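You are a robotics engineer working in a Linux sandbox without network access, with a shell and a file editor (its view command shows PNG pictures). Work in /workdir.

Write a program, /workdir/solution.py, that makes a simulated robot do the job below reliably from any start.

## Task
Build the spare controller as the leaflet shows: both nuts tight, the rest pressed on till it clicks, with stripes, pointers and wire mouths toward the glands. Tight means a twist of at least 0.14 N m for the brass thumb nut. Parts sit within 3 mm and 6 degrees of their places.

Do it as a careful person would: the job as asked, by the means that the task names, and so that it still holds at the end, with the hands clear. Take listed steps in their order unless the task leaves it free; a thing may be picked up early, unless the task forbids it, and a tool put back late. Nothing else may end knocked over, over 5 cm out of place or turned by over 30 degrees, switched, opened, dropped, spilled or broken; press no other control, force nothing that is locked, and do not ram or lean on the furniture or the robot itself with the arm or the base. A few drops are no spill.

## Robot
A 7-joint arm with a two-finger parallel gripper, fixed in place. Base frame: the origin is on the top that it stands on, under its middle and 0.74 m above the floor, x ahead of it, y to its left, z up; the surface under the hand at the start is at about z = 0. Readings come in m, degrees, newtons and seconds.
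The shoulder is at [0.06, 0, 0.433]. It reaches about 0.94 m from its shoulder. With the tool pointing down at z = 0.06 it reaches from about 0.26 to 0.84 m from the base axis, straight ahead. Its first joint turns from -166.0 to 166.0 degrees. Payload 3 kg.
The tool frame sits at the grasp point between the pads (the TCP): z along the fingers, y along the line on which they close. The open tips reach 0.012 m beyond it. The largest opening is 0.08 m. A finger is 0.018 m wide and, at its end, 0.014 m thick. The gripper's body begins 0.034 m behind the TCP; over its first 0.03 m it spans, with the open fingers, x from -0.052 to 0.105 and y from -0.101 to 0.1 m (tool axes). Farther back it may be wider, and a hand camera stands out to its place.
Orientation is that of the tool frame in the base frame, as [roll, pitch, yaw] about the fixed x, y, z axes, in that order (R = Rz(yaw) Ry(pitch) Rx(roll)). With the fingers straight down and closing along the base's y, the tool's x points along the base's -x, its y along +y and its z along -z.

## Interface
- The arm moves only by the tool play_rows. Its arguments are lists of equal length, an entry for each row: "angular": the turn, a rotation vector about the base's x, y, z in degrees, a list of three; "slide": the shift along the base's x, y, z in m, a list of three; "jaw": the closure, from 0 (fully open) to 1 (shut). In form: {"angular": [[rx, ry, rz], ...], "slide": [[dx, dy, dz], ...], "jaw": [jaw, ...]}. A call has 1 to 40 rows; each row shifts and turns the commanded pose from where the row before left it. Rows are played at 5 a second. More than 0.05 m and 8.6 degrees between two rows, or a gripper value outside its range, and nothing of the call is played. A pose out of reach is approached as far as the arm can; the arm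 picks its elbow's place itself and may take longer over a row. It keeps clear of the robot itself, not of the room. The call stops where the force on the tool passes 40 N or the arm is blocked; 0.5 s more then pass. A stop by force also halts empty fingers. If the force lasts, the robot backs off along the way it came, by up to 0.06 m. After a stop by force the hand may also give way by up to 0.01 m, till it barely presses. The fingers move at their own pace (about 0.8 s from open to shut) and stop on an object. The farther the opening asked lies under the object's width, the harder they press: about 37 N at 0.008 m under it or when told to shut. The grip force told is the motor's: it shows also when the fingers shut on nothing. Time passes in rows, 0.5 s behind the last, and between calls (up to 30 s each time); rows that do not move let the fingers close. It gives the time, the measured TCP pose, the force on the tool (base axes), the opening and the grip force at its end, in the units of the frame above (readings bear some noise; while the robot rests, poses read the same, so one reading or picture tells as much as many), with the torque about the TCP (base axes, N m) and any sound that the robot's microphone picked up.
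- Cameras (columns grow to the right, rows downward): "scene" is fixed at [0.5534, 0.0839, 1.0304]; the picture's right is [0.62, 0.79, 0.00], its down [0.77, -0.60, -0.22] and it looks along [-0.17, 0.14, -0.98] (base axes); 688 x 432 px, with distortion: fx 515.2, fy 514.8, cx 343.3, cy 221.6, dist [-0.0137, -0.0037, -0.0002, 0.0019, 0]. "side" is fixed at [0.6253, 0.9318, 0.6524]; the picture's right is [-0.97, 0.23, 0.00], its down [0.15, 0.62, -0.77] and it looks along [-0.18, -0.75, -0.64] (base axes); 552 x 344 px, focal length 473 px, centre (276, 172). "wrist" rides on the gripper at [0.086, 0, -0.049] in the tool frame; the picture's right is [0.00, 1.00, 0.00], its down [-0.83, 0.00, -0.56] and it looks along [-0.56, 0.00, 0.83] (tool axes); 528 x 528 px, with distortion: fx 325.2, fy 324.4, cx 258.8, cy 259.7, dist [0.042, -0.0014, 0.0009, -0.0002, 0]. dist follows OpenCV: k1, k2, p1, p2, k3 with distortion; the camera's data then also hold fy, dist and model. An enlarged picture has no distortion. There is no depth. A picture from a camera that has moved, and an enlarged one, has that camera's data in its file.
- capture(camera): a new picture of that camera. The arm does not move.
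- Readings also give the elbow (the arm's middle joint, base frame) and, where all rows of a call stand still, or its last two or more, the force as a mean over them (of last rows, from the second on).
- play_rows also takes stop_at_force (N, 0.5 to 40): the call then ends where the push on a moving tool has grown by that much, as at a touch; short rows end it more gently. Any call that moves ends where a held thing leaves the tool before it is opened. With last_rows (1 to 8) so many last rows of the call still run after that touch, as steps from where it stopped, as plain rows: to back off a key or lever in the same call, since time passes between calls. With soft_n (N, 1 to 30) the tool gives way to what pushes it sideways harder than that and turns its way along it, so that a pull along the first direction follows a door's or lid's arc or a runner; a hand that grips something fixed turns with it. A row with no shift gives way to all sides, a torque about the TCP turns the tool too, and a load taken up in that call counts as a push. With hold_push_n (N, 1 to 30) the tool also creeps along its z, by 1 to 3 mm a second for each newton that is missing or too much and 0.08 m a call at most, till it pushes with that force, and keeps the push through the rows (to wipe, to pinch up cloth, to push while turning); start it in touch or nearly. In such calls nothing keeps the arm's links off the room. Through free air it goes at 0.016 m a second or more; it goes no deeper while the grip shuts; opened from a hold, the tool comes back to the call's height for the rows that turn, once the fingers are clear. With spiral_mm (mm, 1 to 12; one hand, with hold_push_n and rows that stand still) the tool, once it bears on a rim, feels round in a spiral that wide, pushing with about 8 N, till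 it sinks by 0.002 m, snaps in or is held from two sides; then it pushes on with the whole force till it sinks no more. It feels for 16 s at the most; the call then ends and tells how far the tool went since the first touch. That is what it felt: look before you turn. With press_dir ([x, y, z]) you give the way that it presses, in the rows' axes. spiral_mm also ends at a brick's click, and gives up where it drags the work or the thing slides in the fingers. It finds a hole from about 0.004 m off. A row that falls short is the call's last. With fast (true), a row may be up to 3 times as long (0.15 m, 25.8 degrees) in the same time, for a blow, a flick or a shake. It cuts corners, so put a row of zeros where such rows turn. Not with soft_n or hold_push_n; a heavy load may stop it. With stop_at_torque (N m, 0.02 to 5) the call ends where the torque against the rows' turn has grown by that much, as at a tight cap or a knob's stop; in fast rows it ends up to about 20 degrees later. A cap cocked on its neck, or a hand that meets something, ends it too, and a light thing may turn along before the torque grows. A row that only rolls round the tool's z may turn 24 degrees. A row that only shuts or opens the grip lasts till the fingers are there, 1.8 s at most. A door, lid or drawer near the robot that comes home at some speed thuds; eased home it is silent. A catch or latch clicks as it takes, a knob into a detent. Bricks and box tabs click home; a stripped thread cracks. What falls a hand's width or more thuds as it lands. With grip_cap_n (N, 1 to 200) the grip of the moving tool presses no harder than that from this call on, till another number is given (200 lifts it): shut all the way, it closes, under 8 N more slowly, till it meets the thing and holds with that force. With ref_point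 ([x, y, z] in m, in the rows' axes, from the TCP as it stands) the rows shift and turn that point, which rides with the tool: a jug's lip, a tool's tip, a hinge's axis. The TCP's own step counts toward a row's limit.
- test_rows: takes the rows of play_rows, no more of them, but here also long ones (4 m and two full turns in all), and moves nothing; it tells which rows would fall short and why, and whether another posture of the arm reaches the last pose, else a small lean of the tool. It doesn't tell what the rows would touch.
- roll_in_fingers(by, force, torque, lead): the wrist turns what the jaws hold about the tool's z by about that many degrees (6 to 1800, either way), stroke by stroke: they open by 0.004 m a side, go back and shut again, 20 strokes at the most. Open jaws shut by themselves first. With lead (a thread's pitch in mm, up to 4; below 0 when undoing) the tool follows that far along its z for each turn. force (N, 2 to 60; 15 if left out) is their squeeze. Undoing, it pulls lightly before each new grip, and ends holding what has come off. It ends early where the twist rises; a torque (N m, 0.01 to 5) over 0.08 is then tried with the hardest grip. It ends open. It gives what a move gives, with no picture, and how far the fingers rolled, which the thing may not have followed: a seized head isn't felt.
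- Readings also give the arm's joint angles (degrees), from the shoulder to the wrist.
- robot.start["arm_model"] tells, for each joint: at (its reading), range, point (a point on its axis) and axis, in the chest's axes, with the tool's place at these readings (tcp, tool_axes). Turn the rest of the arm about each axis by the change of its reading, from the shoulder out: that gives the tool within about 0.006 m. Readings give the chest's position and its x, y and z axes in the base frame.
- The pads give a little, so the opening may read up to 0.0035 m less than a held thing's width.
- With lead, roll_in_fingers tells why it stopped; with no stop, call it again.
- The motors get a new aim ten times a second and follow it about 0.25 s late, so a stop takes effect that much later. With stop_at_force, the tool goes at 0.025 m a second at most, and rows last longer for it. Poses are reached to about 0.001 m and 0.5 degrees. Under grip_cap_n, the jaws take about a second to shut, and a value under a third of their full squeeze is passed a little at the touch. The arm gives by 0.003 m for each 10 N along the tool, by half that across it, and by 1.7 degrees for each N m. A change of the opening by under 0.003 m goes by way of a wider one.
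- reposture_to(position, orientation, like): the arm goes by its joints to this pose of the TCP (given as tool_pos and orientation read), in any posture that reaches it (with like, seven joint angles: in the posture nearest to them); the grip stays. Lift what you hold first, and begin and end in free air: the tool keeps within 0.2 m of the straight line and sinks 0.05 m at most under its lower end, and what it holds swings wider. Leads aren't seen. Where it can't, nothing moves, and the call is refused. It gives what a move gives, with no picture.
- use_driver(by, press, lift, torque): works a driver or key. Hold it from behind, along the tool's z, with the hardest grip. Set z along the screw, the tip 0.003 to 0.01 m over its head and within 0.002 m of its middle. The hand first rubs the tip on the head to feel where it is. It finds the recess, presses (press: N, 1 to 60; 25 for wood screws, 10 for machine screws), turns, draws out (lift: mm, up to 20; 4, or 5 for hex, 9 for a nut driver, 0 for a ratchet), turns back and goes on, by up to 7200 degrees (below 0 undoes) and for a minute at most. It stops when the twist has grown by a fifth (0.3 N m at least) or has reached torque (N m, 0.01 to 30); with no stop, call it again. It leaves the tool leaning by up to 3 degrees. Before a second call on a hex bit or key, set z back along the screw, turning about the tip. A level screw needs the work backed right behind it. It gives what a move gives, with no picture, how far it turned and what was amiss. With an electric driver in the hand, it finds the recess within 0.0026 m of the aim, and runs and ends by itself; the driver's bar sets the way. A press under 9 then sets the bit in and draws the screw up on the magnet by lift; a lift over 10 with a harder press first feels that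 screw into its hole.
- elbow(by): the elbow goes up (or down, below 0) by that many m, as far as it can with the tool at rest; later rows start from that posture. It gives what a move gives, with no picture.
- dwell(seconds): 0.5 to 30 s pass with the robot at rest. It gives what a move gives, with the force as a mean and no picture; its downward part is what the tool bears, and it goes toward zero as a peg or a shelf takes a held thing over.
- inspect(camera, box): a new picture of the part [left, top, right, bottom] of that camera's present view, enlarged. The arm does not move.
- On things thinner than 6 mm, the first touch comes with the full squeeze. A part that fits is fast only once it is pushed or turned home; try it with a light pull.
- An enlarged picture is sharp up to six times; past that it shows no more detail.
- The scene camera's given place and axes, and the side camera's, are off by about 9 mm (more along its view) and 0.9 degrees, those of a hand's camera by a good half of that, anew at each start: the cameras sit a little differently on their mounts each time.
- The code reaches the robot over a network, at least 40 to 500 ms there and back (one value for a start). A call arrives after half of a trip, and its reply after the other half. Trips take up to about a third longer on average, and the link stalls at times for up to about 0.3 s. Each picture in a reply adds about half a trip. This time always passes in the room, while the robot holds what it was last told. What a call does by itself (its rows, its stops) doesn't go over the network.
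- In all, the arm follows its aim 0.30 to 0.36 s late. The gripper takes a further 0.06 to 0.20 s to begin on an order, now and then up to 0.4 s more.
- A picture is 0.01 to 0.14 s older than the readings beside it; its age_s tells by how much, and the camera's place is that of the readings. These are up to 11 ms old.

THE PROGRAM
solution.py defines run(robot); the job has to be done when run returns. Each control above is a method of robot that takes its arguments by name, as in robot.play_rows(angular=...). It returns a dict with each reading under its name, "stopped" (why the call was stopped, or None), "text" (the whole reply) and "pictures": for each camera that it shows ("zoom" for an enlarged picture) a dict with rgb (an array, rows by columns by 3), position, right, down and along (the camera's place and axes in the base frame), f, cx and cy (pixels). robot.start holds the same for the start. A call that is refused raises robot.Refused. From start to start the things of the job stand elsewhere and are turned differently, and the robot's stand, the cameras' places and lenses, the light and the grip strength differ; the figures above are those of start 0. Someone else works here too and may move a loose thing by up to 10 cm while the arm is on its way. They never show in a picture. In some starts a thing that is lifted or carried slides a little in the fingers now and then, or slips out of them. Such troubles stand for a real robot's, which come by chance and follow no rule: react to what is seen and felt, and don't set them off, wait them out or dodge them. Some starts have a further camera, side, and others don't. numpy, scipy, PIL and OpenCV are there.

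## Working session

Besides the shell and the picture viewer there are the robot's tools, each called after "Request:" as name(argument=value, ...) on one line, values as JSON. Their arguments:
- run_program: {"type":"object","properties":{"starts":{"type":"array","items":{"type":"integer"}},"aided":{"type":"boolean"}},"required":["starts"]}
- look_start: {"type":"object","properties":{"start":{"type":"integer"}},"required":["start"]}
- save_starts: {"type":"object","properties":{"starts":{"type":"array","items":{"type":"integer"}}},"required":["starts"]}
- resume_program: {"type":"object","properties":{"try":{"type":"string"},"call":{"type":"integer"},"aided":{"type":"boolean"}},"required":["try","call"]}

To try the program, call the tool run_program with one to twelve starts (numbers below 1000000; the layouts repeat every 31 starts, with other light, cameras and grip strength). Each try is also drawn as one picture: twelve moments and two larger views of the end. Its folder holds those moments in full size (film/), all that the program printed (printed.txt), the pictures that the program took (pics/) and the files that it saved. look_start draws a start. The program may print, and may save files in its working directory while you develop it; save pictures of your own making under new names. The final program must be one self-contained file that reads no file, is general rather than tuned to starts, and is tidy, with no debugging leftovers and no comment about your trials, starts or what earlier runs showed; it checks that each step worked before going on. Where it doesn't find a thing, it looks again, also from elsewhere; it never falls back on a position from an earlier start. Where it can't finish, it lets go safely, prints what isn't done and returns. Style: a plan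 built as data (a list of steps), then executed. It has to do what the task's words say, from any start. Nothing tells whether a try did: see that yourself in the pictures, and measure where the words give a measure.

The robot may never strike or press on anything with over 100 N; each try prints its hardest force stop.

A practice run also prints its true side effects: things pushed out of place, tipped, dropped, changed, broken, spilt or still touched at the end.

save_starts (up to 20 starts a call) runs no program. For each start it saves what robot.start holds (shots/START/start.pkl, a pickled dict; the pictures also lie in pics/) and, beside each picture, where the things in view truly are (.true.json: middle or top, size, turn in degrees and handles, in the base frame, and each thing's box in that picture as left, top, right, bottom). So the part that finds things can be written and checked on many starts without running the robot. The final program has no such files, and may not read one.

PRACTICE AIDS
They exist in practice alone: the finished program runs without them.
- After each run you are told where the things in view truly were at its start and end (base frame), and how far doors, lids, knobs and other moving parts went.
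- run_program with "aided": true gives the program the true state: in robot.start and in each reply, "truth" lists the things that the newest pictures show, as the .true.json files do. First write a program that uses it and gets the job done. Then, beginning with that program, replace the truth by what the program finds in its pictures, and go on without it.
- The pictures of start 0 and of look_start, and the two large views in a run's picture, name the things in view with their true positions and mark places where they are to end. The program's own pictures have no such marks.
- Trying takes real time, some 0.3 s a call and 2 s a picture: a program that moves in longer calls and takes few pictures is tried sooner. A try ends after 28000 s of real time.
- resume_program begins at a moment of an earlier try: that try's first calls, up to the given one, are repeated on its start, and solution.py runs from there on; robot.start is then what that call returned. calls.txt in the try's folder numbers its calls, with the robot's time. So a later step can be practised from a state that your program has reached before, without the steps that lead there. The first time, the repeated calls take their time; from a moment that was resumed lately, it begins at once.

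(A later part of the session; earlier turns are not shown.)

```bash
cd /workdir; cat src/06*.py src/08*.py
```

```text
# ---------------------------------------------------------------- moving

class Trouble(Exception):
    """Something went otherwise than planned; place is where to look for the thing concerned."""

    def __init__(self, what, place=None):
        super().__init__(what)
        self.place = place


class Unreachable(Trouble):
    """The hand can't be brought to a pose."""


class Arm:
    """The robot's controls, in mm and poses. Its load is the Hold on what it carries, if anything."""

    TUCKED = np.array([0, -17, 0, 152, 0, 45, 0])  # a posture high over the middle of the table
    TUCKS = np.array([0, 1, 1, 1, 1, 1, 0])
    STILL = np.zeros((1, 6))

    def __init__(self, robot):
        self.robot, self.kinematics, self.load, self.clicked = robot, Kinematics(robot.start), None, False
        self.note(robot.start)
        self.aim, self.jaw, self.lens = self.pose, 0.0, robot.start["pictures"]["wrist"]
        self.mount = inverse(self.pose) @ camera_pose(self.lens)

    def note(self, reply):
        """Take in a reply's readings; tell why the call was stopped, if it was."""
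        self.pose, self.joints = pose_of(reply), np.asarray(reply["joint angles"], float)
        self.opening, self.force = 1000 * reply["gripper_width"], np.asarray(reply["contact_force"], float)
        self.stopped = reply["stopped"] or ("out of reach" if "out of reach" in reply["text"] else "")
        for sound in re.findall("snap|click|pop", " ".join(re.findall("heard.*", reply["text"]))):
            self.clicked = sound != "pop"
        if self.stopped:
            self.aim = self.pose
        if self.load and self.opening < 3:
            kind, self.load = self.load.kind, None
            raise Trouble(f"the {kind.name} has slipped out of the fingers")
        return self.stopped

    def play(self, twists, **options):
        """Play rows; tell whether they ran to their end."""
        twists = np.asarray(twists, float)
        for rows in np.array_split(twists, np.ceil(len(twists) / 40)):
            self.aim = functools.reduce(nudged, rows, self.aim)
            if self.note(self.robot.play_rows(angular=rows[:, 3:].tolist(), slide=(rows[:, :3] / 1000).tolist(),
                                              jaw=[self.jaw] * len(rows), **options)):
                return False
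        return True

    def glide(self, *goals, step=47.0, bend=8.3, rest=0, **options):
        """Move straight through the goals, by that many mm and degrees a row at most, then rest some rows."""
        twists = []
        for start, goal in zip((self.aim, *goals), goals):
            distance, turned = gap(start, goal)
            count = int(np.ceil(max(distance / step, turned / bend, 1)))
            twists += [twist_between(start, goal) / count] * count
        return self.play(np.r_[twists, self.STILL.repeat(rest, 0)], **options)

    def rise(self, by, **options):
        return self.glide(shift(0, 0, by) @ self.aim, **options)

    def settle(self, goal):
        """Make up for what the hand falls beside a goal nearby; later moves keep that allowance."""
        for _ in range(2):
            error = twist_between(self.pose, goal)
            if np.linalg.norm(error[:2]) < 0.8 and abs(error[2]) < 1.5 and np.linalg.norm(error[3:]) < 0.7:
                break
            if not self.glide(nudged(self.aim, 0.6 * error), step=10, bend=3, rest=1):
                raise Trouble("the hand can't get to its place")
        self.aim = nudged(self.pose, twist_between(self.pose, goal) * min(1, 1.5 / (gap(self.pose, goal)[0] + 1e-6)))

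    def feel(self, goal, force, step):
        """Move to a goal or until something is touched; tell how far above the goal the hand ends."""
        self.glide(goal, step=step, bend=2, rest=1, stop_at_force=force)
        return self.pose[2, 3] - goal[2, 3]

    def relax(self):
        """Take the pressure off what the hand bears on."""
        for _ in range(3):
            if np.linalg.norm(self.force) > 3:
                self.glide(shift(self.force / 3.2) @ self.aim, step=3, rest=2)

    def grip(self, opening, force=200):
        self.jaw = float(np.clip(1 - opening / 80, 0, 1))
        self.play(self.STILL, grip_cap_n=force)

    def points(self):
        """Points all over the hand and its load."""
        load = [apply(self.load.pose, self.load.kind.shape.edges.points[::6])] if self.load else []
        return np.concatenate([hand_points(self.opening), *load])

    def in_view(self):
        """The fingers and the load, placed in the tool's frame."""
        fingers = [(FINGER, turn(Z * side) @ shift(0, self.opening / 2, 0)) for side in (0, 180)]
        return fingers + ([(self.load.kind.shape, self.load.pose)] if self.load else [])

    def plain_posture(self):
        """The plain posture for the hand's present pose, or the present one if there is none like it."""
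        (joints,), (strain,) = self.kinematics.solve([self.pose])
        return joints if strain < np.inf and abs(joints[6] - self.joints[6]) < 150 else self.joints

    def sweep(self, corners):
        """The tool's poses, about a row apart, along a path through these postures."""
        legs = [np.linspace(a, b, 2 + int(np.abs(b - a).max() / 0.7))[1:] for a, b in zip(corners, corners[1:])]
        poses = self.kinematics.forward(np.concatenate([[corners[0]], *legs]))[0]
        turns = Rotation.from_matrix(poses[1:, :3, :3] @ poses[:-1, :3, :3].transpose(0, 2, 1)).magnitude()
        rows = np.maximum(np.linalg.norm(np.diff(poses[:, :3, 3], axis=0), axis=1) / 36, np.degrees(turns) / 6.8)
        return poses[np.r_[False, np.diff(np.floor(np.r_[0, np.cumsum(rows)])) > 0]]

    def route(self, goal, terrain):
        """The clearest way to a goal, from the direct one to the one with the arm tucked up at both ends."""
        ends, points, routes = (self.plain_posture(), self.kinematics.solve([goal])[0][0]), self.points(), []
        for shares in sorted(itertools.product((0, 0.08, 0.2, 0.45, 0.7, 1), repeat=2), key=sum):
            over = [end + share * self.TUCKS * (self.TUCKED - end) for end, share in zip(ends, shares)]
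            poses = np.r_[[self.pose], self.sweep([ends[0], *over, ends[1]]), [goal]]
            depths = terrain.sunk(poses, points, 10)
            routes.append((depths[1:].sum() + sum(shares), poses[1:], depths))
            if not depths[1:].any():
                break
        _, poses, depths = min(routes, key=lambda route: route[0])
        if depths.max() > max(depths[0], depths[-1]) + 40:
            raise Unreachable("the hand has no clear way")
        return poses

    def straighten(self, terrain):
        """Go back to the plain posture where the arm has drifted from it and the hand has room to sway."""
        joints = self.plain_posture()
        if np.abs(joints - self.joints).max() > 25 or self.stopped:
            depths = terrain.sunk(np.r_[[self.pose], self.sweep([self.joints, joints])], self.points(), 10)
            if depths.max() < depths[0] + 8:
                angles = Rotation.from_matrix(self.aim[:3, :3]).as_euler("xyz", degrees=True)
                with contextlib.suppress(self.robot.Refused):
                    self.note(self.robot.reposture_to(position=(self.aim[:3, 3] / 1000).tolist(),
                                                      orientation=angles.tolist(), like=joints.tolist()))

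    def travel(self, goal, terrain, slack):
        """Go through free air to a goal, or to within that many mm of it."""
        for _ in range(3):
            self.glide(*self.route(goal, terrain), rest=2)
            if "force" in self.stopped:
                raise Trouble("the hand met something on its way")
            self.straighten(terrain)
            if np.less(gap(self.pose, goal), (slack, slack / 2)).all():
                return
        raise Unreachable("the arm can't get there")


# ---------------------------------------------------------------- what is where

class Thing:
    def __init__(self, kind, pose):
        self.kind, self.pose = kind, pose
        self.loose = kind in PARTS or kind in FLAT_THINGS

    @property
    def centre(self):
        return apply(self.pose, self.kind.centre)

    @property
    def placed(self):
        return self.kind.shape, self.pose

    def distance(self, points, most=1e3):
        return self.kind.shape.distance(apply(inverse(self.pose), points), most)


class Bench:
    """What wide views tell of the table: where it is, where it is bare, and how high unknown things may be."""

    STEP = 5

    def __init__(self, views, things):
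        rows, columns = np.indices(np.array(Terrain.CELLS) // self.STEP)
        self.places = np.dstack([columns + 0.5, rows + 0.5, 0 * rows]) * self.STEP + np.r_[Terrain.CORNER, 0]
        verdicts = [self.verdict(view, things) for view in views]
        wooden, unknown = self.votes(views, verdicts, self.places)
        self.bare = (wooden >= 2) & (wooden > 2 * unknown)
        standing = self.opened(unknown > wooden, 3)
        self.top = cv2.blur(np.float32(wooden > unknown) - 1.5 * np.float32(standing), (51, 51)) > 0.02
        heights = 140 * np.float32(self.opened(standing, 6))  # shiny things mirror the wood and seem too low
        for level in range(10, 281, 10):
            heights[standing] = np.maximum(heights[standing], level)
            wooden, unknown = self.votes(views, verdicts, self.places[standing] + Z * level)
            standing[standing] = unknown > wooden
        self.heights = cv2.resize(np.int16(heights), Terrain.CELLS[::-1], interpolation=cv2.INTER_NEAREST)

    @staticmethod
    def opened(mask, size):
        return cv2.morphologyEx(np.uint8(mask), cv2.MORPH_OPEN, np.ones((size, size), np.uint8)) > 0

    @staticmethod
    def verdict(view, things):
        """For each pixel: 1 where it shows wood, -1 where it shows something unknown, else 0."""
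        wooden = cv2.medianBlur(np.uint8(view.paint_odds[..., CHANNEL["wood"]] > -0.7 * ODDS), 5) > 0
        known = np.any([view.covered(thing.kind.shape.solids, thing.pose, 3) for thing in things], 0)
        return np.where(known, 0, np.where(wooden, 1, -1)) * view.usable

    @staticmethod
    def votes(views, verdicts, points):
        said = np.array([view.read(verdict, points) for view, verdict in zip(views, verdicts)])
        return (said > 0).sum(0), (said < 0).sum(0)

    def holds(self, point):
        column, row = ((point[:2] - Terrain.CORNER) // self.STEP).astype(int)
        return self.top[np.clip(row, 0, len(self.top) - 1), np.clip(column, 0, self.top.shape[1] - 1)]

    def forget(self, point, radius):
        """What stands at that point has become known."""
        cv2.circle(self.heights, (point[:2] - Terrain.CORNER).astype(int).tolist(), int(radius), 0, -1)


class Scene:
    """The things on the table, as the hand's camera finds them."""

    LOOKS = np.array([pointing_down(side, tilt) for side in range(0, 360, 30) for tilt in (-20, 0, 20)]).repeat(4, 0)
    SIGHTS = np.tile([(0, -0.45), (0, 0.05), (0.45, -0.3), (-0.45, -0.3)], (36, 1))  # past the fingers
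    LEVELS = np.arange(4, 50, 3)

    def __init__(self, arm):
        self.arm, self.mount, self.chance = arm, arm.mount, np.random.default_rng(0)
        self.things, self.futile = [Thing(PLATE, np.eye(4))], []
        self.wood = self.bench = self.case = None

    def of(self, *kinds):
        return [thing for thing in self.things if thing.kind in kinds]

    def loose(self, *kinds):
        return [thing for thing in self.of(*kinds) if thing.loose]

    def add(self, kind, pose):
        thing = Thing(kind, pose)
        self.things.append(thing)
        return thing

    def lose(self, thing):
        self.things.remove(thing)
        raise Trouble(f"the {thing.kind.name} isn't where it was expected", thing.centre)

    def around(self, point, reach=70, but=None):
        """The placed shapes that may hide something near a point."""
        return [thing.placed for thing in self.things if thing is not but and thing.distance([point], reach)[0] < reach]

    def terrain(self, *without, ground=0):
        return Terrain([(thing.kind.bulk, thing.pose) for thing in self.things if thing not in without], ground)

    def airspace(self, floor):
        """The terrain with the unknown things in it, and nowhere lower than the floor."""
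        return self.terrain(ground=np.maximum(self.bench.heights, floor) if self.bench else 275)

    def go(self, goal, floor=45, slack=6):
        """Lift the hand clear of what is under it and take it to the goal."""
        arm = self.arm
        buried = self.terrain(ground=floor).depth(apply(arm.pose, arm.points()), 10)
        if buried > 2:
            arm.rise(min(buried + 3, 140), step=20)
        arm.travel(goal, self.airspace(floor), slack)

    def picture(self, target=None, field=None, past_hand=True):
        """A view from where the hand is: all that it shows, or that many mm around the target."""
        arm, lens = self.arm, self.arm.lens
        if field is None:
            reply = arm.robot.capture(camera="wrist")
        else:
            seen, size = apply(inverse(arm.pose @ self.mount), target), np.array(lens["rgb"].shape[1::-1])
            half = min(lens["f"] * field / 2 / seen[2], size.min() / 2 - 1)
            middle = np.clip((lens["cx"], lens["cy"]) + lens["f"] * seen[:2] / seen[2], half, size - 1 - half)
            reply = arm.robot.inspect(camera="wrist", box=np.r_[middle - half, middle + half].astype(int).tolist())
        picture = next(iter(reply["pictures"].values()))
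        view = View(picture, camera_pose(picture) @ inverse(arm.mount), self.mount)
        for shape, pose in arm.in_view() if past_hand else ():
            view.usable[view.covered(shape.solids, view.tool @ pose, view.focus / 25)] = 0
        if target is not None:
            judge_paints(view, self.wood, view.scale(target))
        return view

    def looks(self, target, distance, field=None, slant=35, spin=0):
        """Views of a place from one side after another; with spin, the hand is also turned between them."""
        arm, tools = self.arm, self.LOOKS.copy()
        room = max(0.78 - field / 2 / distance, 0) if field else 0.2
        sights = unit(np.c_[np.clip(self.SIGHTS, -room, room), np.ones(len(tools))])
        rays = np.einsum("nij,nj->ni", (tools @ self.mount)[:, :3, :3], sights)
        tools[:, :3, 3] = target - rays * distance - tools[:, :3, :3] @ self.mount[:3, 3]
        joints, costs = arm.kinematics.solve(tools)
        costs += self.airspace(130).sunk(tools, arm.points(), 10)
        near = [part for part in self.of(*PARTS) if np.linalg.norm(part.centre - target) < 12]
        line = target - rays[:, None] * np.arange(8, distance, 3)[:, None]
        costs += np.minimum(self.terrain(*near).depth(line, 0), 15) / 3
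        costs += np.abs(np.degrees(np.arccos(-rays[:, 2])) - slant) / 10 + 0.5 * self.chance.random(len(tools))
        while costs.min() < 40:
            best = (costs + np.minimum(np.abs(joints - arm.joints).max(1) / 30, 6)).argmin()
            apart = np.degrees(np.arccos(np.clip(rays @ rays[best], -1, 1)))
            costs += np.maximum(0, 1.65 * slant - apart) / 6 + spin * np.maximum(0, tools[:, :3, 0] @ tools[best, :3, 0])
            costs[best] = np.inf
            with contextlib.suppress(Unreachable):
                self.go(tools[best], 130, 25)
                yield self.picture(target, field)

    def look(self, count, *arguments, **options):
        return list(itertools.islice(self.looks(*arguments, **options), count))

    def survey(self):
        """Wide views from high up, all round the arm's reach."""
        views, along = [], unit(np.array([110 + 60 * self.chance.random(), 0, -480]))
        bearings = np.linspace(-87.5, 87.5, 8) + self.chance.uniform(-6, 6)
        for bearing in bearings[::1 if heading(self.arm.pose[:3, 3]) < 0 else -1]:
            right, camera = unit(np.cross(-Y * np.sign(bearing), along)), shift(400, 0, 480)
            camera[:3, :3] = np.c_[right, np.cross(along, right), along]
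            with contextlib.suppress(Unreachable):
                self.go(turn(Z * bearing) @ camera @ inverse(self.mount), slack=25)
                views.append(self.picture())
        self.wood = wood_hue(views) if self.wood is None else self.wood
        for view in views:
            judge_paints(view, self.wood, view.focus / 480)
        return views

    def survey_site(self):
        """Wide views of the table around the case."""
        targets = apply(self.case.pose, [(x, -60, 0) for x in (-300, -60, 180, 420)])
        targets = sorted(targets, key=lambda target: np.linalg.norm(target - self.arm.pose[:3, 3]))
        return [view for target in targets for view in self.look(2, target, 450, slant=20)]

    @staticmethod
    def claim(views, things):
        """Keep what known things cover from being taken for something new."""
        for view, thing in itertools.product(views, things):
            solids, grown = thing.kind.shape.solids, view.focus / view.range
            if thing.kind in (LEAFLET, PLATE):
                view.paint_odds[view.covered(solids, thing.pose, 3 * grown)] = 0
            for paint in ("black", "green", "yellow", "brass", "orange", "grey"):
                own = [solid for solid in solids if solid.paint == paint or (solid.paint, paint) == ("any", "black")]
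                if own:
                    odds = view.paint_odds[..., CHANNEL[paint]]
                    np.minimum(odds, -ODDS // 5, out=odds, where=view.covered(own, thing.pose, grown))

    def find_case(self):
        """Find the case and the leaflet, learn from the case how the camera sits on the hand, and return the views."""
        self.things, self.bench, self.case = self.of(PLATE), None, None
        wide = self.survey()
        places = [place for _, place in peaks(wide, "pale", (300, 0), 700, [10], 80, 0.5)]
        pose, support = find_flat(CASE, wide, places[:12])
        if support > 0.05:
            self.case, leaflet = self.add(CASE, pose), self.add(LEAFLET, find_leaflet(wide, pose))
            wide += self.survey_site()
            self.bench = Bench(wide, self.things)
            close = self.look(4, self.case.centre, 300, 300, spin=3)
            showing = [view for view in wide if view.shows(pose[:3, 3])]
            pose, mount, support = calibrate(pose, close + showing[:4], self.arm.mount)
            if support > 0.12 and likeness(CASE.shape, pose, close)["black"] > 0:
                self.case.pose, self.mount = pose, mount
                for view in wide + close:
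                    view.pose = view.tool @ mount
                leaflet.pose = find_leaflet(wide + close, pose)
                return wide + close
        self.case = None
        raise Trouble("the case wasn't found")

    def find_lying(self, kind, views, middle, reach):
        """Add a flat thing that these views show on the table, if they do."""
        found = peaks(views, kind.paint, middle, reach, [4], FLAT_THINGS[kind], -0.3)
        pose, support = find_flat(kind, views, [place for _, place in found if self.bench.holds(place)][:8])
        if support > 0.16 and all(gap(pose, thing.pose)[0] > 40 for thing in self.of(*FLAT_THINGS)):
            self.claim(views, [self.add(kind, pose)])

    def study_flat(self, thing):
        """Look closely at a flat thing on the table and correct its pose."""
        pose, support = find_flat(thing.kind, self.look(3, thing.centre, 270, 250), [thing.centre])
        if support < 0.16:
            self.lose(thing)
        thing.pose = pose

    def study(self, place, paint):
        """Look closely at a place and add the loose part of that paint that lies there, if there is one."""
        views, found = [], []
        for view, least in zip(itertools.islice(self.looks(place, 250, 130), 3), (-0.05, 0.15, 0.3)):
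            views.append(view)
            self.claim([view], self.things)
            found = peaks(views, paint, place, 36, self.LEVELS, 12, least)
            if not found:
                break
        if len(views) < 2 or not found:
            return None
        place = max(found, key=lambda peak: peak[0] - np.linalg.norm(peak[1][:2] - place[:2]) / 30)[1]
        ground = self.terrain(*self.of(PLATE)).under(ring(place, 18), 0).min()
        others = self.around(place)
        fits = find_part([kind for kind in PARTS if kind.paint == paint], views, place, others, ground * (ground > 1))
        if not fits or fits[0].support < 0.2 or likeness(fits[0].kind.shape, fits[0].pose, views, others)[paint] < 0.5:
            return None
        part = Thing(fits[0].kind, fits[0].pose)
        if any(np.median(thing.distance(ring(part.centre, 11))) < 2 for thing in self.things if thing not in self.loose(*PARTS)):
            return None
        twins = [thing for thing in self.loose(*PARTS) if np.linalg.norm(thing.centre - part.centre) < 8]
        self.things = [thing for thing in self.things if thing not in twins] + [part]
        self.bench.forget(part.centre, part.kind.shape.radius + 12)
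        return part

    def lacking(self):
        """The kinds of which fewer are known than there are."""
        known = [thing.kind for thing in self.things] + [self.arm.load and self.arm.load.kind]
        return [kind for kind in (*FLAT_THINGS, *PARTS) if known.count(kind) < PARTS.get(kind, 1)]

    def pursue(self, kind, views, middle, reach):
        """Study the likeliest places in these views until all parts of a kind are known."""
        def visits(place, earlier):
            return sum(paint == kind.paint and np.linalg.norm(place[:2] - other[:2]) < 20 for paint, other in earlier)

        def doubt(strength, place):
            return max(0, np.linalg.norm(place - self.case.centre) - 350) / 200 + 0.5 * visits(place, self.futile) - strength

        misses = []
        while kind in self.lacking() and len(misses) < 4:
            found = sorted(peaks(views, kind.paint, middle, reach, self.LEVELS[::3], 12, 0.1), key=lambda peak: doubt(*peak))
            places = [place for _, place in found
                      if self.bench.holds(place) and 150 < np.hypot(*place[:2]) < 960 and not visits(place, misses)]
            if not places:
                break
            known, part = len(self.things), self.study(places[0], kind.paint)
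            self.claim(views, [part] if part else [])
            if len(self.things) == known:
                misses.append((kind.paint, places[0]))
        self.futile += misses

    def renew(self, views, middle, reach):
        """Forget the loose things that these wide views show to be gone, and seek what is lacking round the middle."""
        for thing in self.loose(*PARTS, *FLAT_THINGS):
            showing, others = [view for view in views if view.shows(thing.centre)], self.around(thing.centre, but=thing)
            if len(showing) > 1 and likeness(thing.kind.shape, thing.pose, showing, others)[thing.kind.paint] < 0:
                self.things.remove(thing)
        self.claim(views, self.things)
        for kind in self.lacking():
            if kind in FLAT_THINGS:
                self.find_lying(kind, views, middle, reach)
        for kind in self.lacking():
            if kind in PARTS:
                self.pursue(kind, views, middle, reach)

    def search_round(self, place):
        self.renew(self.look(3, place * (1, 1, 0), 380, slant=25), place, 260)

    def search_table(self):
        self.renew(self.survey() + self.survey_site(), self.case.centre, 750)

    def take_stock(self):
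        """Find the case, the board, the holders and the parts."""
        views = self.find_case()
        self.renew(views, self.case.centre, 750)
        if self.lacking():
            self.search_table()
        self.bench = Bench(views, self.things)

    def confirm(self, thing):
        """Check a thing's pose on a view from where the hand is, unless it is hidden there, and follow it a little."""
        shape, others = thing.kind.shape, self.around(thing.centre, but=thing)
        view = self.picture(thing.centre, 2 * shape.radius + 25)
        pose, support = fit_edges(shape, thing.pose, [view], (2.5, 1.5, 1), np.array([1, 1, 1e-3, 1e-3, 1e-3, 2]), others=others)
        if len(support) * shape.spacing > 50:
            if support.mean() < 0.15 or likeness(shape, pose, [view], others)[thing.kind.paint] < 0.2:
                self.lose(thing)
            thing.pose = pose

    def measure_hold(self):
        """The load's pose in the fingers, as a view of it shows, and its edges' support."""
        hold = self.arm.load
        kind, shape, fingers = hold.kind, hold.kind.shape, self.arm.in_view()[:2]
        view = self.picture(apply(self.arm.pose @ hold.pose, shape.middle), 2 * shape.radius + 20, past_hand=False)
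        view.pose = self.mount
        fits = [fit_hold(kind, hold.pose[None], view, fingers)]
        if fits[0][1] < 0.3 and kind in PARTS:
            turned = hold.swivelled(hold.lean - np.arange(-15, 106, 15)).pose
            guesses = np.concatenate([shift(x, 0, z) @ turned for x, z in ((0, 0), (3, 2), (-2, -3))])
            fits.append(fit_hold(kind, guesses, view, fingers))
        pose, support = max(fits, key=lambda fit: fit[1])
        return find_stripe(pose, view) if kind is CAPACITOR else pose, support
```

```bash
cd /workdir; cat src/05*.py src/09*.py
```

```text
# ---------------------------------------------------------------- kinematics

def pose_of(reading):
    pose = shift(1000 * np.asarray(reading["tool_pos"]))
    pose[:3, :3] = Rotation.from_euler("xyz", reading["orientation"], degrees=True).as_matrix()
    return pose


def pointing_down(camera_side, tilt=0.0):
    """The tool with its camera toward that heading and raised by the tilt."""
    return turn(Z * camera_side) @ turn(X * 180) @ turn(Y * tilt)


class Kinematics:
    """The arm's joints and tool poses, for whole batches at a time."""

    SPARE = 6  # kept from the ends of each joint's range

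    def __init__(self, start):
        model, chest = start["arm_model"], 1000 * np.asarray(start["chest position"])
        self.rest = np.asarray(model["at"], float)
        self.low, self.high = np.asarray(model["range"], float).T + [[self.SPARE], [-self.SPARE]]
        self.points = 1000 * np.asarray(model["point"]) + chest
        self.axes = unit(np.asarray(model["axis"], float))
        self.tool = shift(1000 * np.asarray(model["tcp"]) + chest)
        self.tool[:3, :3] = Rotation.from_matrix(np.transpose(model["tool_axes"])).as_matrix()

    def forward(self, joints):
        """The tool's poses, and a point on and the way of each joint's axis."""
        chain = np.tile(np.eye(4), (len(joints), 1, 1))
        points, axes = [], []
        for point, axis, by in zip(self.points, self.axes, np.radians(joints - self.rest).T):
            points.append(chain[:, :3, :3] @ point + chain[:, :3, 3])
            axes.append(chain[:, :3, :3] @ axis)
            cross, by = np.cross(np.eye(3), axis), by[:, None, None]
            step = np.tile(np.eye(4), (len(joints), 1, 1))
            step[:, :3, :3] += np.sin(by) * cross + (1 - np.cos(by)) * (cross @ cross)
            step[:, :3, 3] = point - step[:, :3, :3] @ point
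            chain = chain @ step
        return chain @ self.tool, np.stack(points, 1), np.stack(axes, 1)

    def follow(self, goals, joints, rounds=25):
        """Joints for the goals, found from those given, and whether each goal is reached."""
        goals, joints = np.asarray(goals), np.array(joints, float)
        upright = np.array([0, 0, 0.05, 0, 0.015, 0, 0])
        for _ in range(rounds):
            tools, points, axes = self.forward(joints)
            turns = Rotation.from_matrix(goals[:, :3, :3] @ tools[:, :3, :3].transpose(0, 2, 1))
            errors = np.c_[goals[:, :3, 3] - tools[:, :3, 3], 5 * turns.as_rotvec(degrees=True)]
            slopes = np.concatenate([np.radians(np.cross(axes, tools[:, None, :3, 3] - points)), 5 * axes], 2)
            excess = joints - np.clip(joints, self.low, self.high)
            stiffness = upright ** 2 + 4.0 * (excess != 0) + 1e-3 + 2e-5 * (errors ** 2).sum(1, keepdims=True)
            normal = slopes @ slopes.transpose(0, 2, 1) + stiffness[:, None] * np.eye(7)
            pull = slopes @ errors[..., None] - (upright ** 2 * joints + 4.0 * excess)[..., None]
            step = np.linalg.solve(normal, pull)[..., 0]
            joints += step * np.minimum(1, 25 / np.abs(step).max(1, keepdims=True, initial=1e-9))
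        return joints, (np.linalg.norm(errors, axis=1) < 1.0) & (np.abs(excess).max(1) < 2)

    def solve(self, goals):
        """A plain posture for each goal, and its strain (infinite if out of reach)."""
        goals = np.asarray(goals)
        bearing = heading(goals[:, :3, 3].T)
        seeds = np.tile([0.0, 35, 0, 115, 0, 30, 0], (len(goals), 1))
        middle = (self.low[6] + self.high[6]) / 2
        seeds[:, 0] = bearing
        seeds[:, 6] = (bearing - heading(goals[:, :3, 0].T) - middle) % 360 - 180 + middle
        joints, reached = self.follow(goals, seeds)
        room = np.minimum(joints - self.low, self.high - joints)
        strain = np.maximum(0, 1 - room / 12).sum(1) + np.abs(joints[:, 2]) / 20 + np.abs(joints[:, 4]) / 90
        return joints, np.where(reached & (np.abs(joints[:, 2]) < 40), strain, np.inf)


# ---------------------------------------------------------------- holds and the choice of grasps

HOVER = 60  # how far above its goal the hand begins to come down
PAD = np.float32([(x, 0, z) for x in np.linspace(-9, 9, 13) for z in np.linspace(-5.3, TIP, 13)])
PAD_DEPTHS = np.min([9 - np.abs(PAD[:, 0]), TIP - PAD[:, 2], PAD[:, 2] + 5.3], 0)


def above(tool, by=HOVER):
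    return shift(0, 0, by) @ tool


def slants(cosines):
    return np.degrees(np.arccos(np.clip(cosines, -1, 1)))


class Hold:
    """How a thing sits in the fingers: its pose in the tool's frame, or a batch of such poses.

    lean is its turn about the closing line from upright, with its foot away from the camera;
    bite is how far the pads reach over it, and pivot the middle of where they touch.
    A hold that is given its width is a rough one: it will only do for setting the thing down."""

    def __init__(self, kind, pose, width=None):
        self.kind, self.pose, self.rough = kind, pose, width is not None
        middle, size = kind.handle
        self.width = width if self.rough else np.where(np.abs(pose[..., 1, 0]) > 0.7, size[0], size[1])[()]
        self.lean = np.degrees(np.arctan2(pose[..., 0, 2], -pose[..., 2, 2]))
        pad = carried(shift(-middle) @ inverse(pose), PAD)
        touching = (np.abs(pad) <= ((1.5, 1.5, size[2] / 2) if kind.is_round else size / 2)).all(-1)
        shares = touching / np.maximum(touching.sum(-1, keepdims=True, dtype=np.float32), 1)
        self.bite, self.pivot = (touching * PAD_DEPTHS).max(-1), shares @ PAD
        spread = np.sqrt(np.maximum(0, shares @ (PAD ** 2).sum(1) - (self.pivot ** 2).sum(-1)))
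        aside = np.linalg.norm((shares[..., None] * pad[..., :2]).sum(-2), axis=-1)
        self.weakness = 0.4 * np.maximum(0, 7 - self.bite) + 0.4 * np.maximum(0, 4.5 - spread) + aside / 3

    def swivelled(self, by):
        """The hold once the thing has turned by that much about the pivot."""
        turns = np.broadcast_to(np.eye(4), (*np.shape(by), 4, 4)).copy()
        turns[..., :3, :3] = Rotation.from_rotvec(np.multiply.outer(by, Y), degrees=True).as_matrix()
        turns[..., :3, 3] = self.pivot - (turns[..., :3, :3] @ self.pivot[..., None])[..., 0]
        return Hold(self.kind, turns @ self.pose)


def sunk(terrain, tools, openings, margin):
    """How far the hand, that far open, is too low at each pose to keep that margin from everything."""
    depths = terrain.sunk(tools, PALM_POINTS, 7)
    for side in (-1, 1):
        fingers = tools.copy()
        fingers[:, :3, 3] += side * tools[:, :3, 1] * np.reshape(openings, (-1, 1)) / 2
        depths = np.maximum(depths, terrain.sunk(fingers, FINGER_POINTS * (1, side, 1), margin))
    return depths


def ways_round(kind, seats):
    """All poses in which a thing of that kind can take these seats."""
    return np.array([seat @ turn(Z * spin) for seat in seats for spin in range(0, 360, kind.alike or 90)]).reshape(-1, 4, 4)


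class Planner:
    """Chooses grasps and what follows them by costs; an infinite cost means that it can't be done."""

    GAPS = ((6, 2, 0), (4, 1, 1), (2.3, 0, 3))  # from each pad to the thing, the margin from others, the cost
    ROUGH_GAPS = ((11, 1, 0.5), (6, 1, 0), (2.5, 0, 2))
    REACHES = np.array([shift(aside, 0, down) @ turn(Y * tilt) @ shift(0, 0, -3.5) for tilt in (-30, -15, 0, 15, 30, 45)
                        for aside in range(-15, 16, 3) for down in range(-18, 7, 3)])
    ROUGH_REACHES = np.array([turn(Z * side) @ shift(aside, 0, 0) @ pointing_down(0, tilt) for side in range(0, 360, 10)
                              for tilt in (-30, -15, 0, 15, 30, 42) for aside in (-8, -4, 0, 4, 8)])
    WALL_SPOTS = np.array([flat(*spot) for spot in (
        (72, -WALL, -90), (-73, -WALL, -90), *((x, WALL, 90) for x in (-70, -35, 0, 35, 70)),
        *((96 * side, y, 90 - 90 * side) for side in (-1, 1) for y in (-40, 0, 40)))])
    TILTS = np.arange(-30, 46, 3)
    SWIVEL, HOLDER, TABLE, ROUGH = 2, 5, 12, 6  # the costs of these detours

    def __init__(self, scene):
        self.scene, self.failed = scene, []

    def strain(self, tools, costs):
        """The costs with the arm's strain at these poses and above them, and their nearness to unknown things."""
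        costs, possible = costs.copy(), np.flatnonzero(costs < np.inf)
        if len(possible):
            coarse = np.round(tools[possible, :3] * (30, 30, 30, 0.1)).reshape(-1, 12)
            _, first, group = np.unique(coarse, axis=0, return_index=True, return_inverse=True)
            some = tools[possible[first]]
            (low, one), (high, other) = map(self.scene.arm.kinematics.solve, (some, above(some)))
            strains = np.where(np.abs(low - high).max(1) < 60, one + other, np.inf) / 2
            strains += np.minimum(sunk(Terrain([], self.scene.bench.heights), some, 30, 2), 60) / 3
            costs[possible] += strains[group.ravel()]
        return costs

    def grasp_costs(self, tools, costs):
        """The costs with the hand's tilt, its strain and its nearness to grasps that have failed."""
        for failed in self.failed:
            alike = (tools[:, :3, :3] * failed[:3, :3]).sum((1, 2)) > 2.9
            costs = costs + 5 * (alike & (np.linalg.norm(tools[:, :3, 3] - failed[:3, 3], axis=1) < 15))
        return self.strain(tools, costs + slants(-tools[:, 2, 2]) / 20)

    def grasps(self, thing):
        """Tool poses from which the pads can close squarely on a thing, with the gap beside each pad and the costs."""
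        kind, middle, tools = thing.kind, apply(thing.pose, thing.kind.handle[0]), [np.zeros((0, 4, 4))]
        for azimuth in range(0, 360, 10 if kind.is_round else 90):
            closing = (thing.pose @ turn(Z * azimuth))[:3, 0]
            if abs(closing[2]) < 0.45:
                frame, ahead = shift(middle), unit(np.cross(Z, closing))
                frame[:3, :3] = np.c_[ahead, closing, np.cross(ahead, closing)]
                hold = Hold(kind, inverse(frame @ self.REACHES) @ thing.pose)
                tools.append(frame @ self.REACHES[(hold.bite > 2) & (hold.weakness < hold.weakness.min() + 2.5)])
        tools = np.concatenate(tools)
        terrain, found = self.scene.terrain(*[thing] * (kind in PARTS)), []
        widths = Hold(kind, inverse(tools) @ thing.pose).width
        closed, up = sunk(terrain, tools, widths + 2.5, 0), unit(Z - tools[:, :3, 1] * tools[:, 2, 1:2])
        left = closed < 20
        for spare, margin, cost in self.GAPS:
            raised = tools[left]
            lifts = np.maximum(closed[left], sunk(terrain, raised, widths[left] + 2 * spare, margin))
            raised[:, :3, 3] += up[left] * (lifts / up[left, 2])[:, None]
            found.append((raised, np.full(len(raised), spare), np.full(len(raised), cost)))
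            left[left] = lifts > closed[left] + 0.5
        tools, spares, costs = map(np.concatenate, zip(*found))
        hold = Hold(kind, inverse(tools) @ thing.pose)
        costs = self.grasp_costs(tools, np.where(hold.bite > 2, costs + hold.weakness, np.inf))
        order = np.argsort(costs)[:np.isfinite(costs).sum()]
        keep = order[np.sort(np.unique(np.round(tools[order, :3] * (20, 20, 20, 0.6)), axis=0, return_index=True)[1])[:1000]]
        return tools[keep], spares[keep], costs[keep]

    def rough_grasp(self, thing):
        """The best grasp from any side, for a part in a tight place; it may turn as the fingers close."""
        kind, skin = thing.kind, thing.kind.shape.skin(2.5).points
        body = np.r_[skin, kind.shape.edges.points[::3]]
        body = apply(thing.pose, body[body[:, 2] > -0.1])

        def spans(tools, depth):
            """From where to where the body lies between the pads, less that much of their tips."""
            across, along, down = carried(inverse(tools), body).transpose(2, 0, 1)
            between = (np.abs(across) < 8.5) & (down < TIP - depth)
            return np.where(between, along, 99).min(1), np.where(between, along, -99).max(1)

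        tools = shift(thing.centre) @ self.ROUGH_REACHES
        low, high = spans(tools, -99)
        tools[:, :3, 3] += tools[:, :3, 1] * ((low + high) / 2)[:, None]
        widths, terrain, found = high - low, self.scene.terrain(), []
        closed = sunk(self.scene.terrain(thing), tools, widths, 0)
        along = np.abs(tools[:, :3, 1] @ thing.pose[:3, :3])
        askew = slants(np.maximum(along[:, 2], np.hypot(*along[:, :2].T) if kind.is_round else along[:, :2].max(1)))
        for spare, margin, cost in self.ROUGH_GAPS:
            raised = tools.copy()
            raised[:, 2, 3] += np.maximum(closed, sunk(terrain, tools, widths + 2 * spare, margin))
            full = np.ptp(spans(raised, -99), axis=0) - 1.0
            bite = sum(-np.subtract(*spans(raised, depth)) > full for depth in range(1, 8))
            aside = np.abs(carried(inverse(raised), [thing.centre])[:, 0, 0])
            costs = np.where((bite >= 3) & (aside < 11), cost + 0.8 * (7 - bite) + aside / 3 + askew / 8, np.inf)
            found.append((raised, np.full(len(tools), spare), costs))
        tools, spares, costs = map(np.concatenate, zip(*found))
        costs = self.grasp_costs(tools, costs)
        best = costs.argmin()
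        hold = Hold(kind, inverse(tools[best]) @ thing.pose, widths[best % len(widths)])
        return SimpleNamespace(thing=thing, cost=costs[best] + self.ROUGH, hold=hold, spare=spares[best])

    def seatings(self, hold, seats, terrain):
        """The cost of bringing a held thing to each of these poses, for each hold of a batch."""
        tools = (seats @ inverse(hold.pose).reshape(-1, 1, 4, 4)).reshape(-1, 4, 4)
        lean, width, weakness = (np.repeat(one, len(seats)) for one in (hold.lean, hold.width, hold.weakness))
        costs, upright = np.full(len(tools), np.inf), (np.abs(lean) < 33) & (not hold.rough)
        lack = sunk(terrain, tools[upright], width[upright] + 4, 1)
        tight = np.minimum(sunk(terrain, tools[upright], width[upright] + 6, 3), 4) / 4
        costs[upright] = np.where(lack < 3.5, lack + tight, np.inf)
        return self.strain(tools, costs + np.abs(lean) / 10 + weakness).reshape(np.size(hold.lean), len(seats))

    def sockets(self, kind):
        """The poses in which a part can be parked in its holder."""
        holder, places = HOLDERS.get(kind, (None, ()))
        sockets = [thing.pose @ shift(x, 0, 14) for thing in self.scene.of(holder) for x in places]
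        free = [socket for socket in sockets
                if all(np.linalg.norm(part.centre - apply(socket, kind.centre)) > 24 for part in self.scene.of(*PARTS))]
        return np.array([socket @ turn(Z * spin) for socket in free for spin in (0, 180)]).reshape(-1, 4, 4)

    def restings(self, hold):
        """The cost of setting a held thing down on the table with the hand at each tilt."""
        x, y, z = np.moveaxis(np.array([pointing_down(0, tilt)[2] for tilt in self.TILTS]) @ hold.pose, -1, 0)[:3]
        flank = np.hypot(x, y) if hold.kind.is_round else np.maximum(np.abs(x), np.abs(y))
        faces = (np.inf, 0, 8) if hold.kind in HOLDERS else (0, 3, 8)  # upright, on a flank, upside down
        return (slants(np.stack([z, flank, -z], -1)) / 5 + faces).min(-1) + np.abs(self.TILTS) / 30

    def choices(self, hold, seats, *without):
        """For each hold of a batch: the costs of each seat, each socket in a holder, the table and a swivel."""
        board, table = self.scene.terrain(*without, ground=POST + SOCKET), self.scene.terrain(*without)
        detour, sockets = bool(len(seats)), self.sockets(hold.kind)

        def standings(one):
            return self.seatings(one, seats, board), self.seatings(one, sockets, table) + detour * self.HOLDER

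        swivels, lean = np.full((np.size(hold.lean), 1), np.inf), np.ravel(hold.lean)
        leaning = (lean > 8) & (lean < 108)
        if detour and len(hold.kind.pins) and leaning.any() and not hold.rough:
            upright = Hold(hold.kind, hold.pose.reshape(-1, 4, 4)[leaning]).swivelled(lean[leaning])
            swivels[leaning, 0] = np.hstack(standings(upright)).min(1) + self.SWIVEL + np.maximum(0, lean[leaning] - 95) / 4
        return (*standings(hold), self.restings(hold).reshape(-1, len(self.TILTS)) + detour * self.TABLE, swivels)

    def grasp_for(self, thing, seats):
        """The best grasp for taking a thing to one of the seats, or just away."""
        tools, spares, costs = self.grasps(thing)
        grasp, detour = SimpleNamespace(thing=thing, cost=np.inf), bool(len(seats)) * self.TABLE
        if len(tools):
            poses = inverse(tools) @ thing.pose
            costs += np.hstack(self.choices(Hold(thing.kind, poses), seats, thing)).min(1)
            best = costs.argmin()
            grasp = SimpleNamespace(thing=thing, cost=costs[best], hold=Hold(thing.kind, poses[best]), spare=spares[best])
        if thing.kind in PARTS and grasp.cost > self.ROUGH + detour:
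            rough = self.rough_grasp(thing)
            rough.cost += detour
            grasp = min(grasp, rough, key=lambda one: one.cost)
        return grasp

    def swivel_path(self, hold):
        """Tool poses that turn a loosely held part upright with its pins against the case's wall, or None."""
        scene, turned, paths, costs = self.scene, np.linspace(0, hold.lean + 6, 19), [], []
        poses, terrain, others = hold.swivelled(turned).pose, scene.terrain(), scene.terrain(scene.case)
        for slant, cost in ((50, 0), (65, 1.5), (75, 4)):  # the part's lean against the room at the first touch
            tilts = np.clip(hold.lean - turned, 0, np.clip(hold.lean - slant, 0, 45))
            tools = np.array([pointing_down(0, tilt) for tilt in tilts])
            pins, depths = carried(tools @ poses, hold.kind.pins), 5 + np.maximum(0, hold.lean - turned - tilts) / 13
            tools[:, 0, 3], tools[:, 2, 3] = -1 - pins[..., 0].min(1), RIM - depths - pins[..., 2].max(1)
            steps = np.r_[0, :19, 18]
            tools = tools[steps]
            tools[[0, -1], 0, 3] += 5
            for path in scene.case.pose @ self.WALL_SPOTS[:, None] @ tools:
                lacks = np.maximum(sunk(terrain, path, hold.width, 1), others.sunk(path @ poses[steps], hold.kind.shape.corners, 4))
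                lifts = np.minimum(lacks, depths[steps] - 4.5)
                path[:, 2, 3] += lifts
                paths.append(path)
                costs.append(cost + lacks.max() if (lacks - lifts).max() < 2.5 else np.inf)
        stages = np.array(paths)[:, ::10].reshape(-1, 4, 4)
        costs = self.strain(stages, np.repeat(costs, 3)).reshape(-1, 3).mean(1)
        joints = scene.arm.kinematics.solve(stages)[0].reshape(-1, 3, 7)
        costs += np.where(np.ptp(joints, axis=1).max(1) < 90, np.abs(joints[:, 0] - scene.arm.joints).max(1) / 200, np.inf)
        return paths[costs.argmin()] if costs.min() < np.inf else None

    def resting_place(self, hold):
        """The tool's pose for setting a held thing down on a clear piece of the table."""
        scene, bench, costs = self.scene, self.scene.bench, self.restings(hold)
        terrain = scene.terrain()
        free = bench.bare & bench.top & (terrain.under(bench.places, 0) < 1)
        room = bench.STEP * cv2.distanceTransform(np.uint8(free), cv2.DIST_L2, 5) - hold.kind.shape.radius
        merits = np.minimum(room, 70) - np.abs(np.hypot(*bench.places[..., :2].transpose(2, 0, 1)) - 520) / 8
        merits -= np.linalg.norm(bench.places - scene.case.centre, axis=2) / 15 + 8 * scene.chance.random(room.shape)
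        spots = bench.places.reshape(-1, 3)[np.argsort(-np.where(room > 10, merits, -1e9), axis=None)[:200:25]]
        tilts = np.argsort(costs)[:8]
        ways = np.array([pointing_down(side, self.TILTS[tilt]) for tilt in tilts for side in range(0, 360, 30)])
        points = carried(ways @ hold.pose, hold.kind.shape.corners)
        ways[:, :3, 3] = -np.c_[points[..., :2].mean(1), points[..., 2].min(1)]
        tools = np.concatenate([shift(spot) @ ways for spot in spots])
        lack = sunk(terrain, tools, hold.width + 10, 2)
        tools[:, 2, 3] += lack
        return tools[self.strain(tools, lack + np.tile(costs[tilts].repeat(12), len(spots))).argmin()]
```

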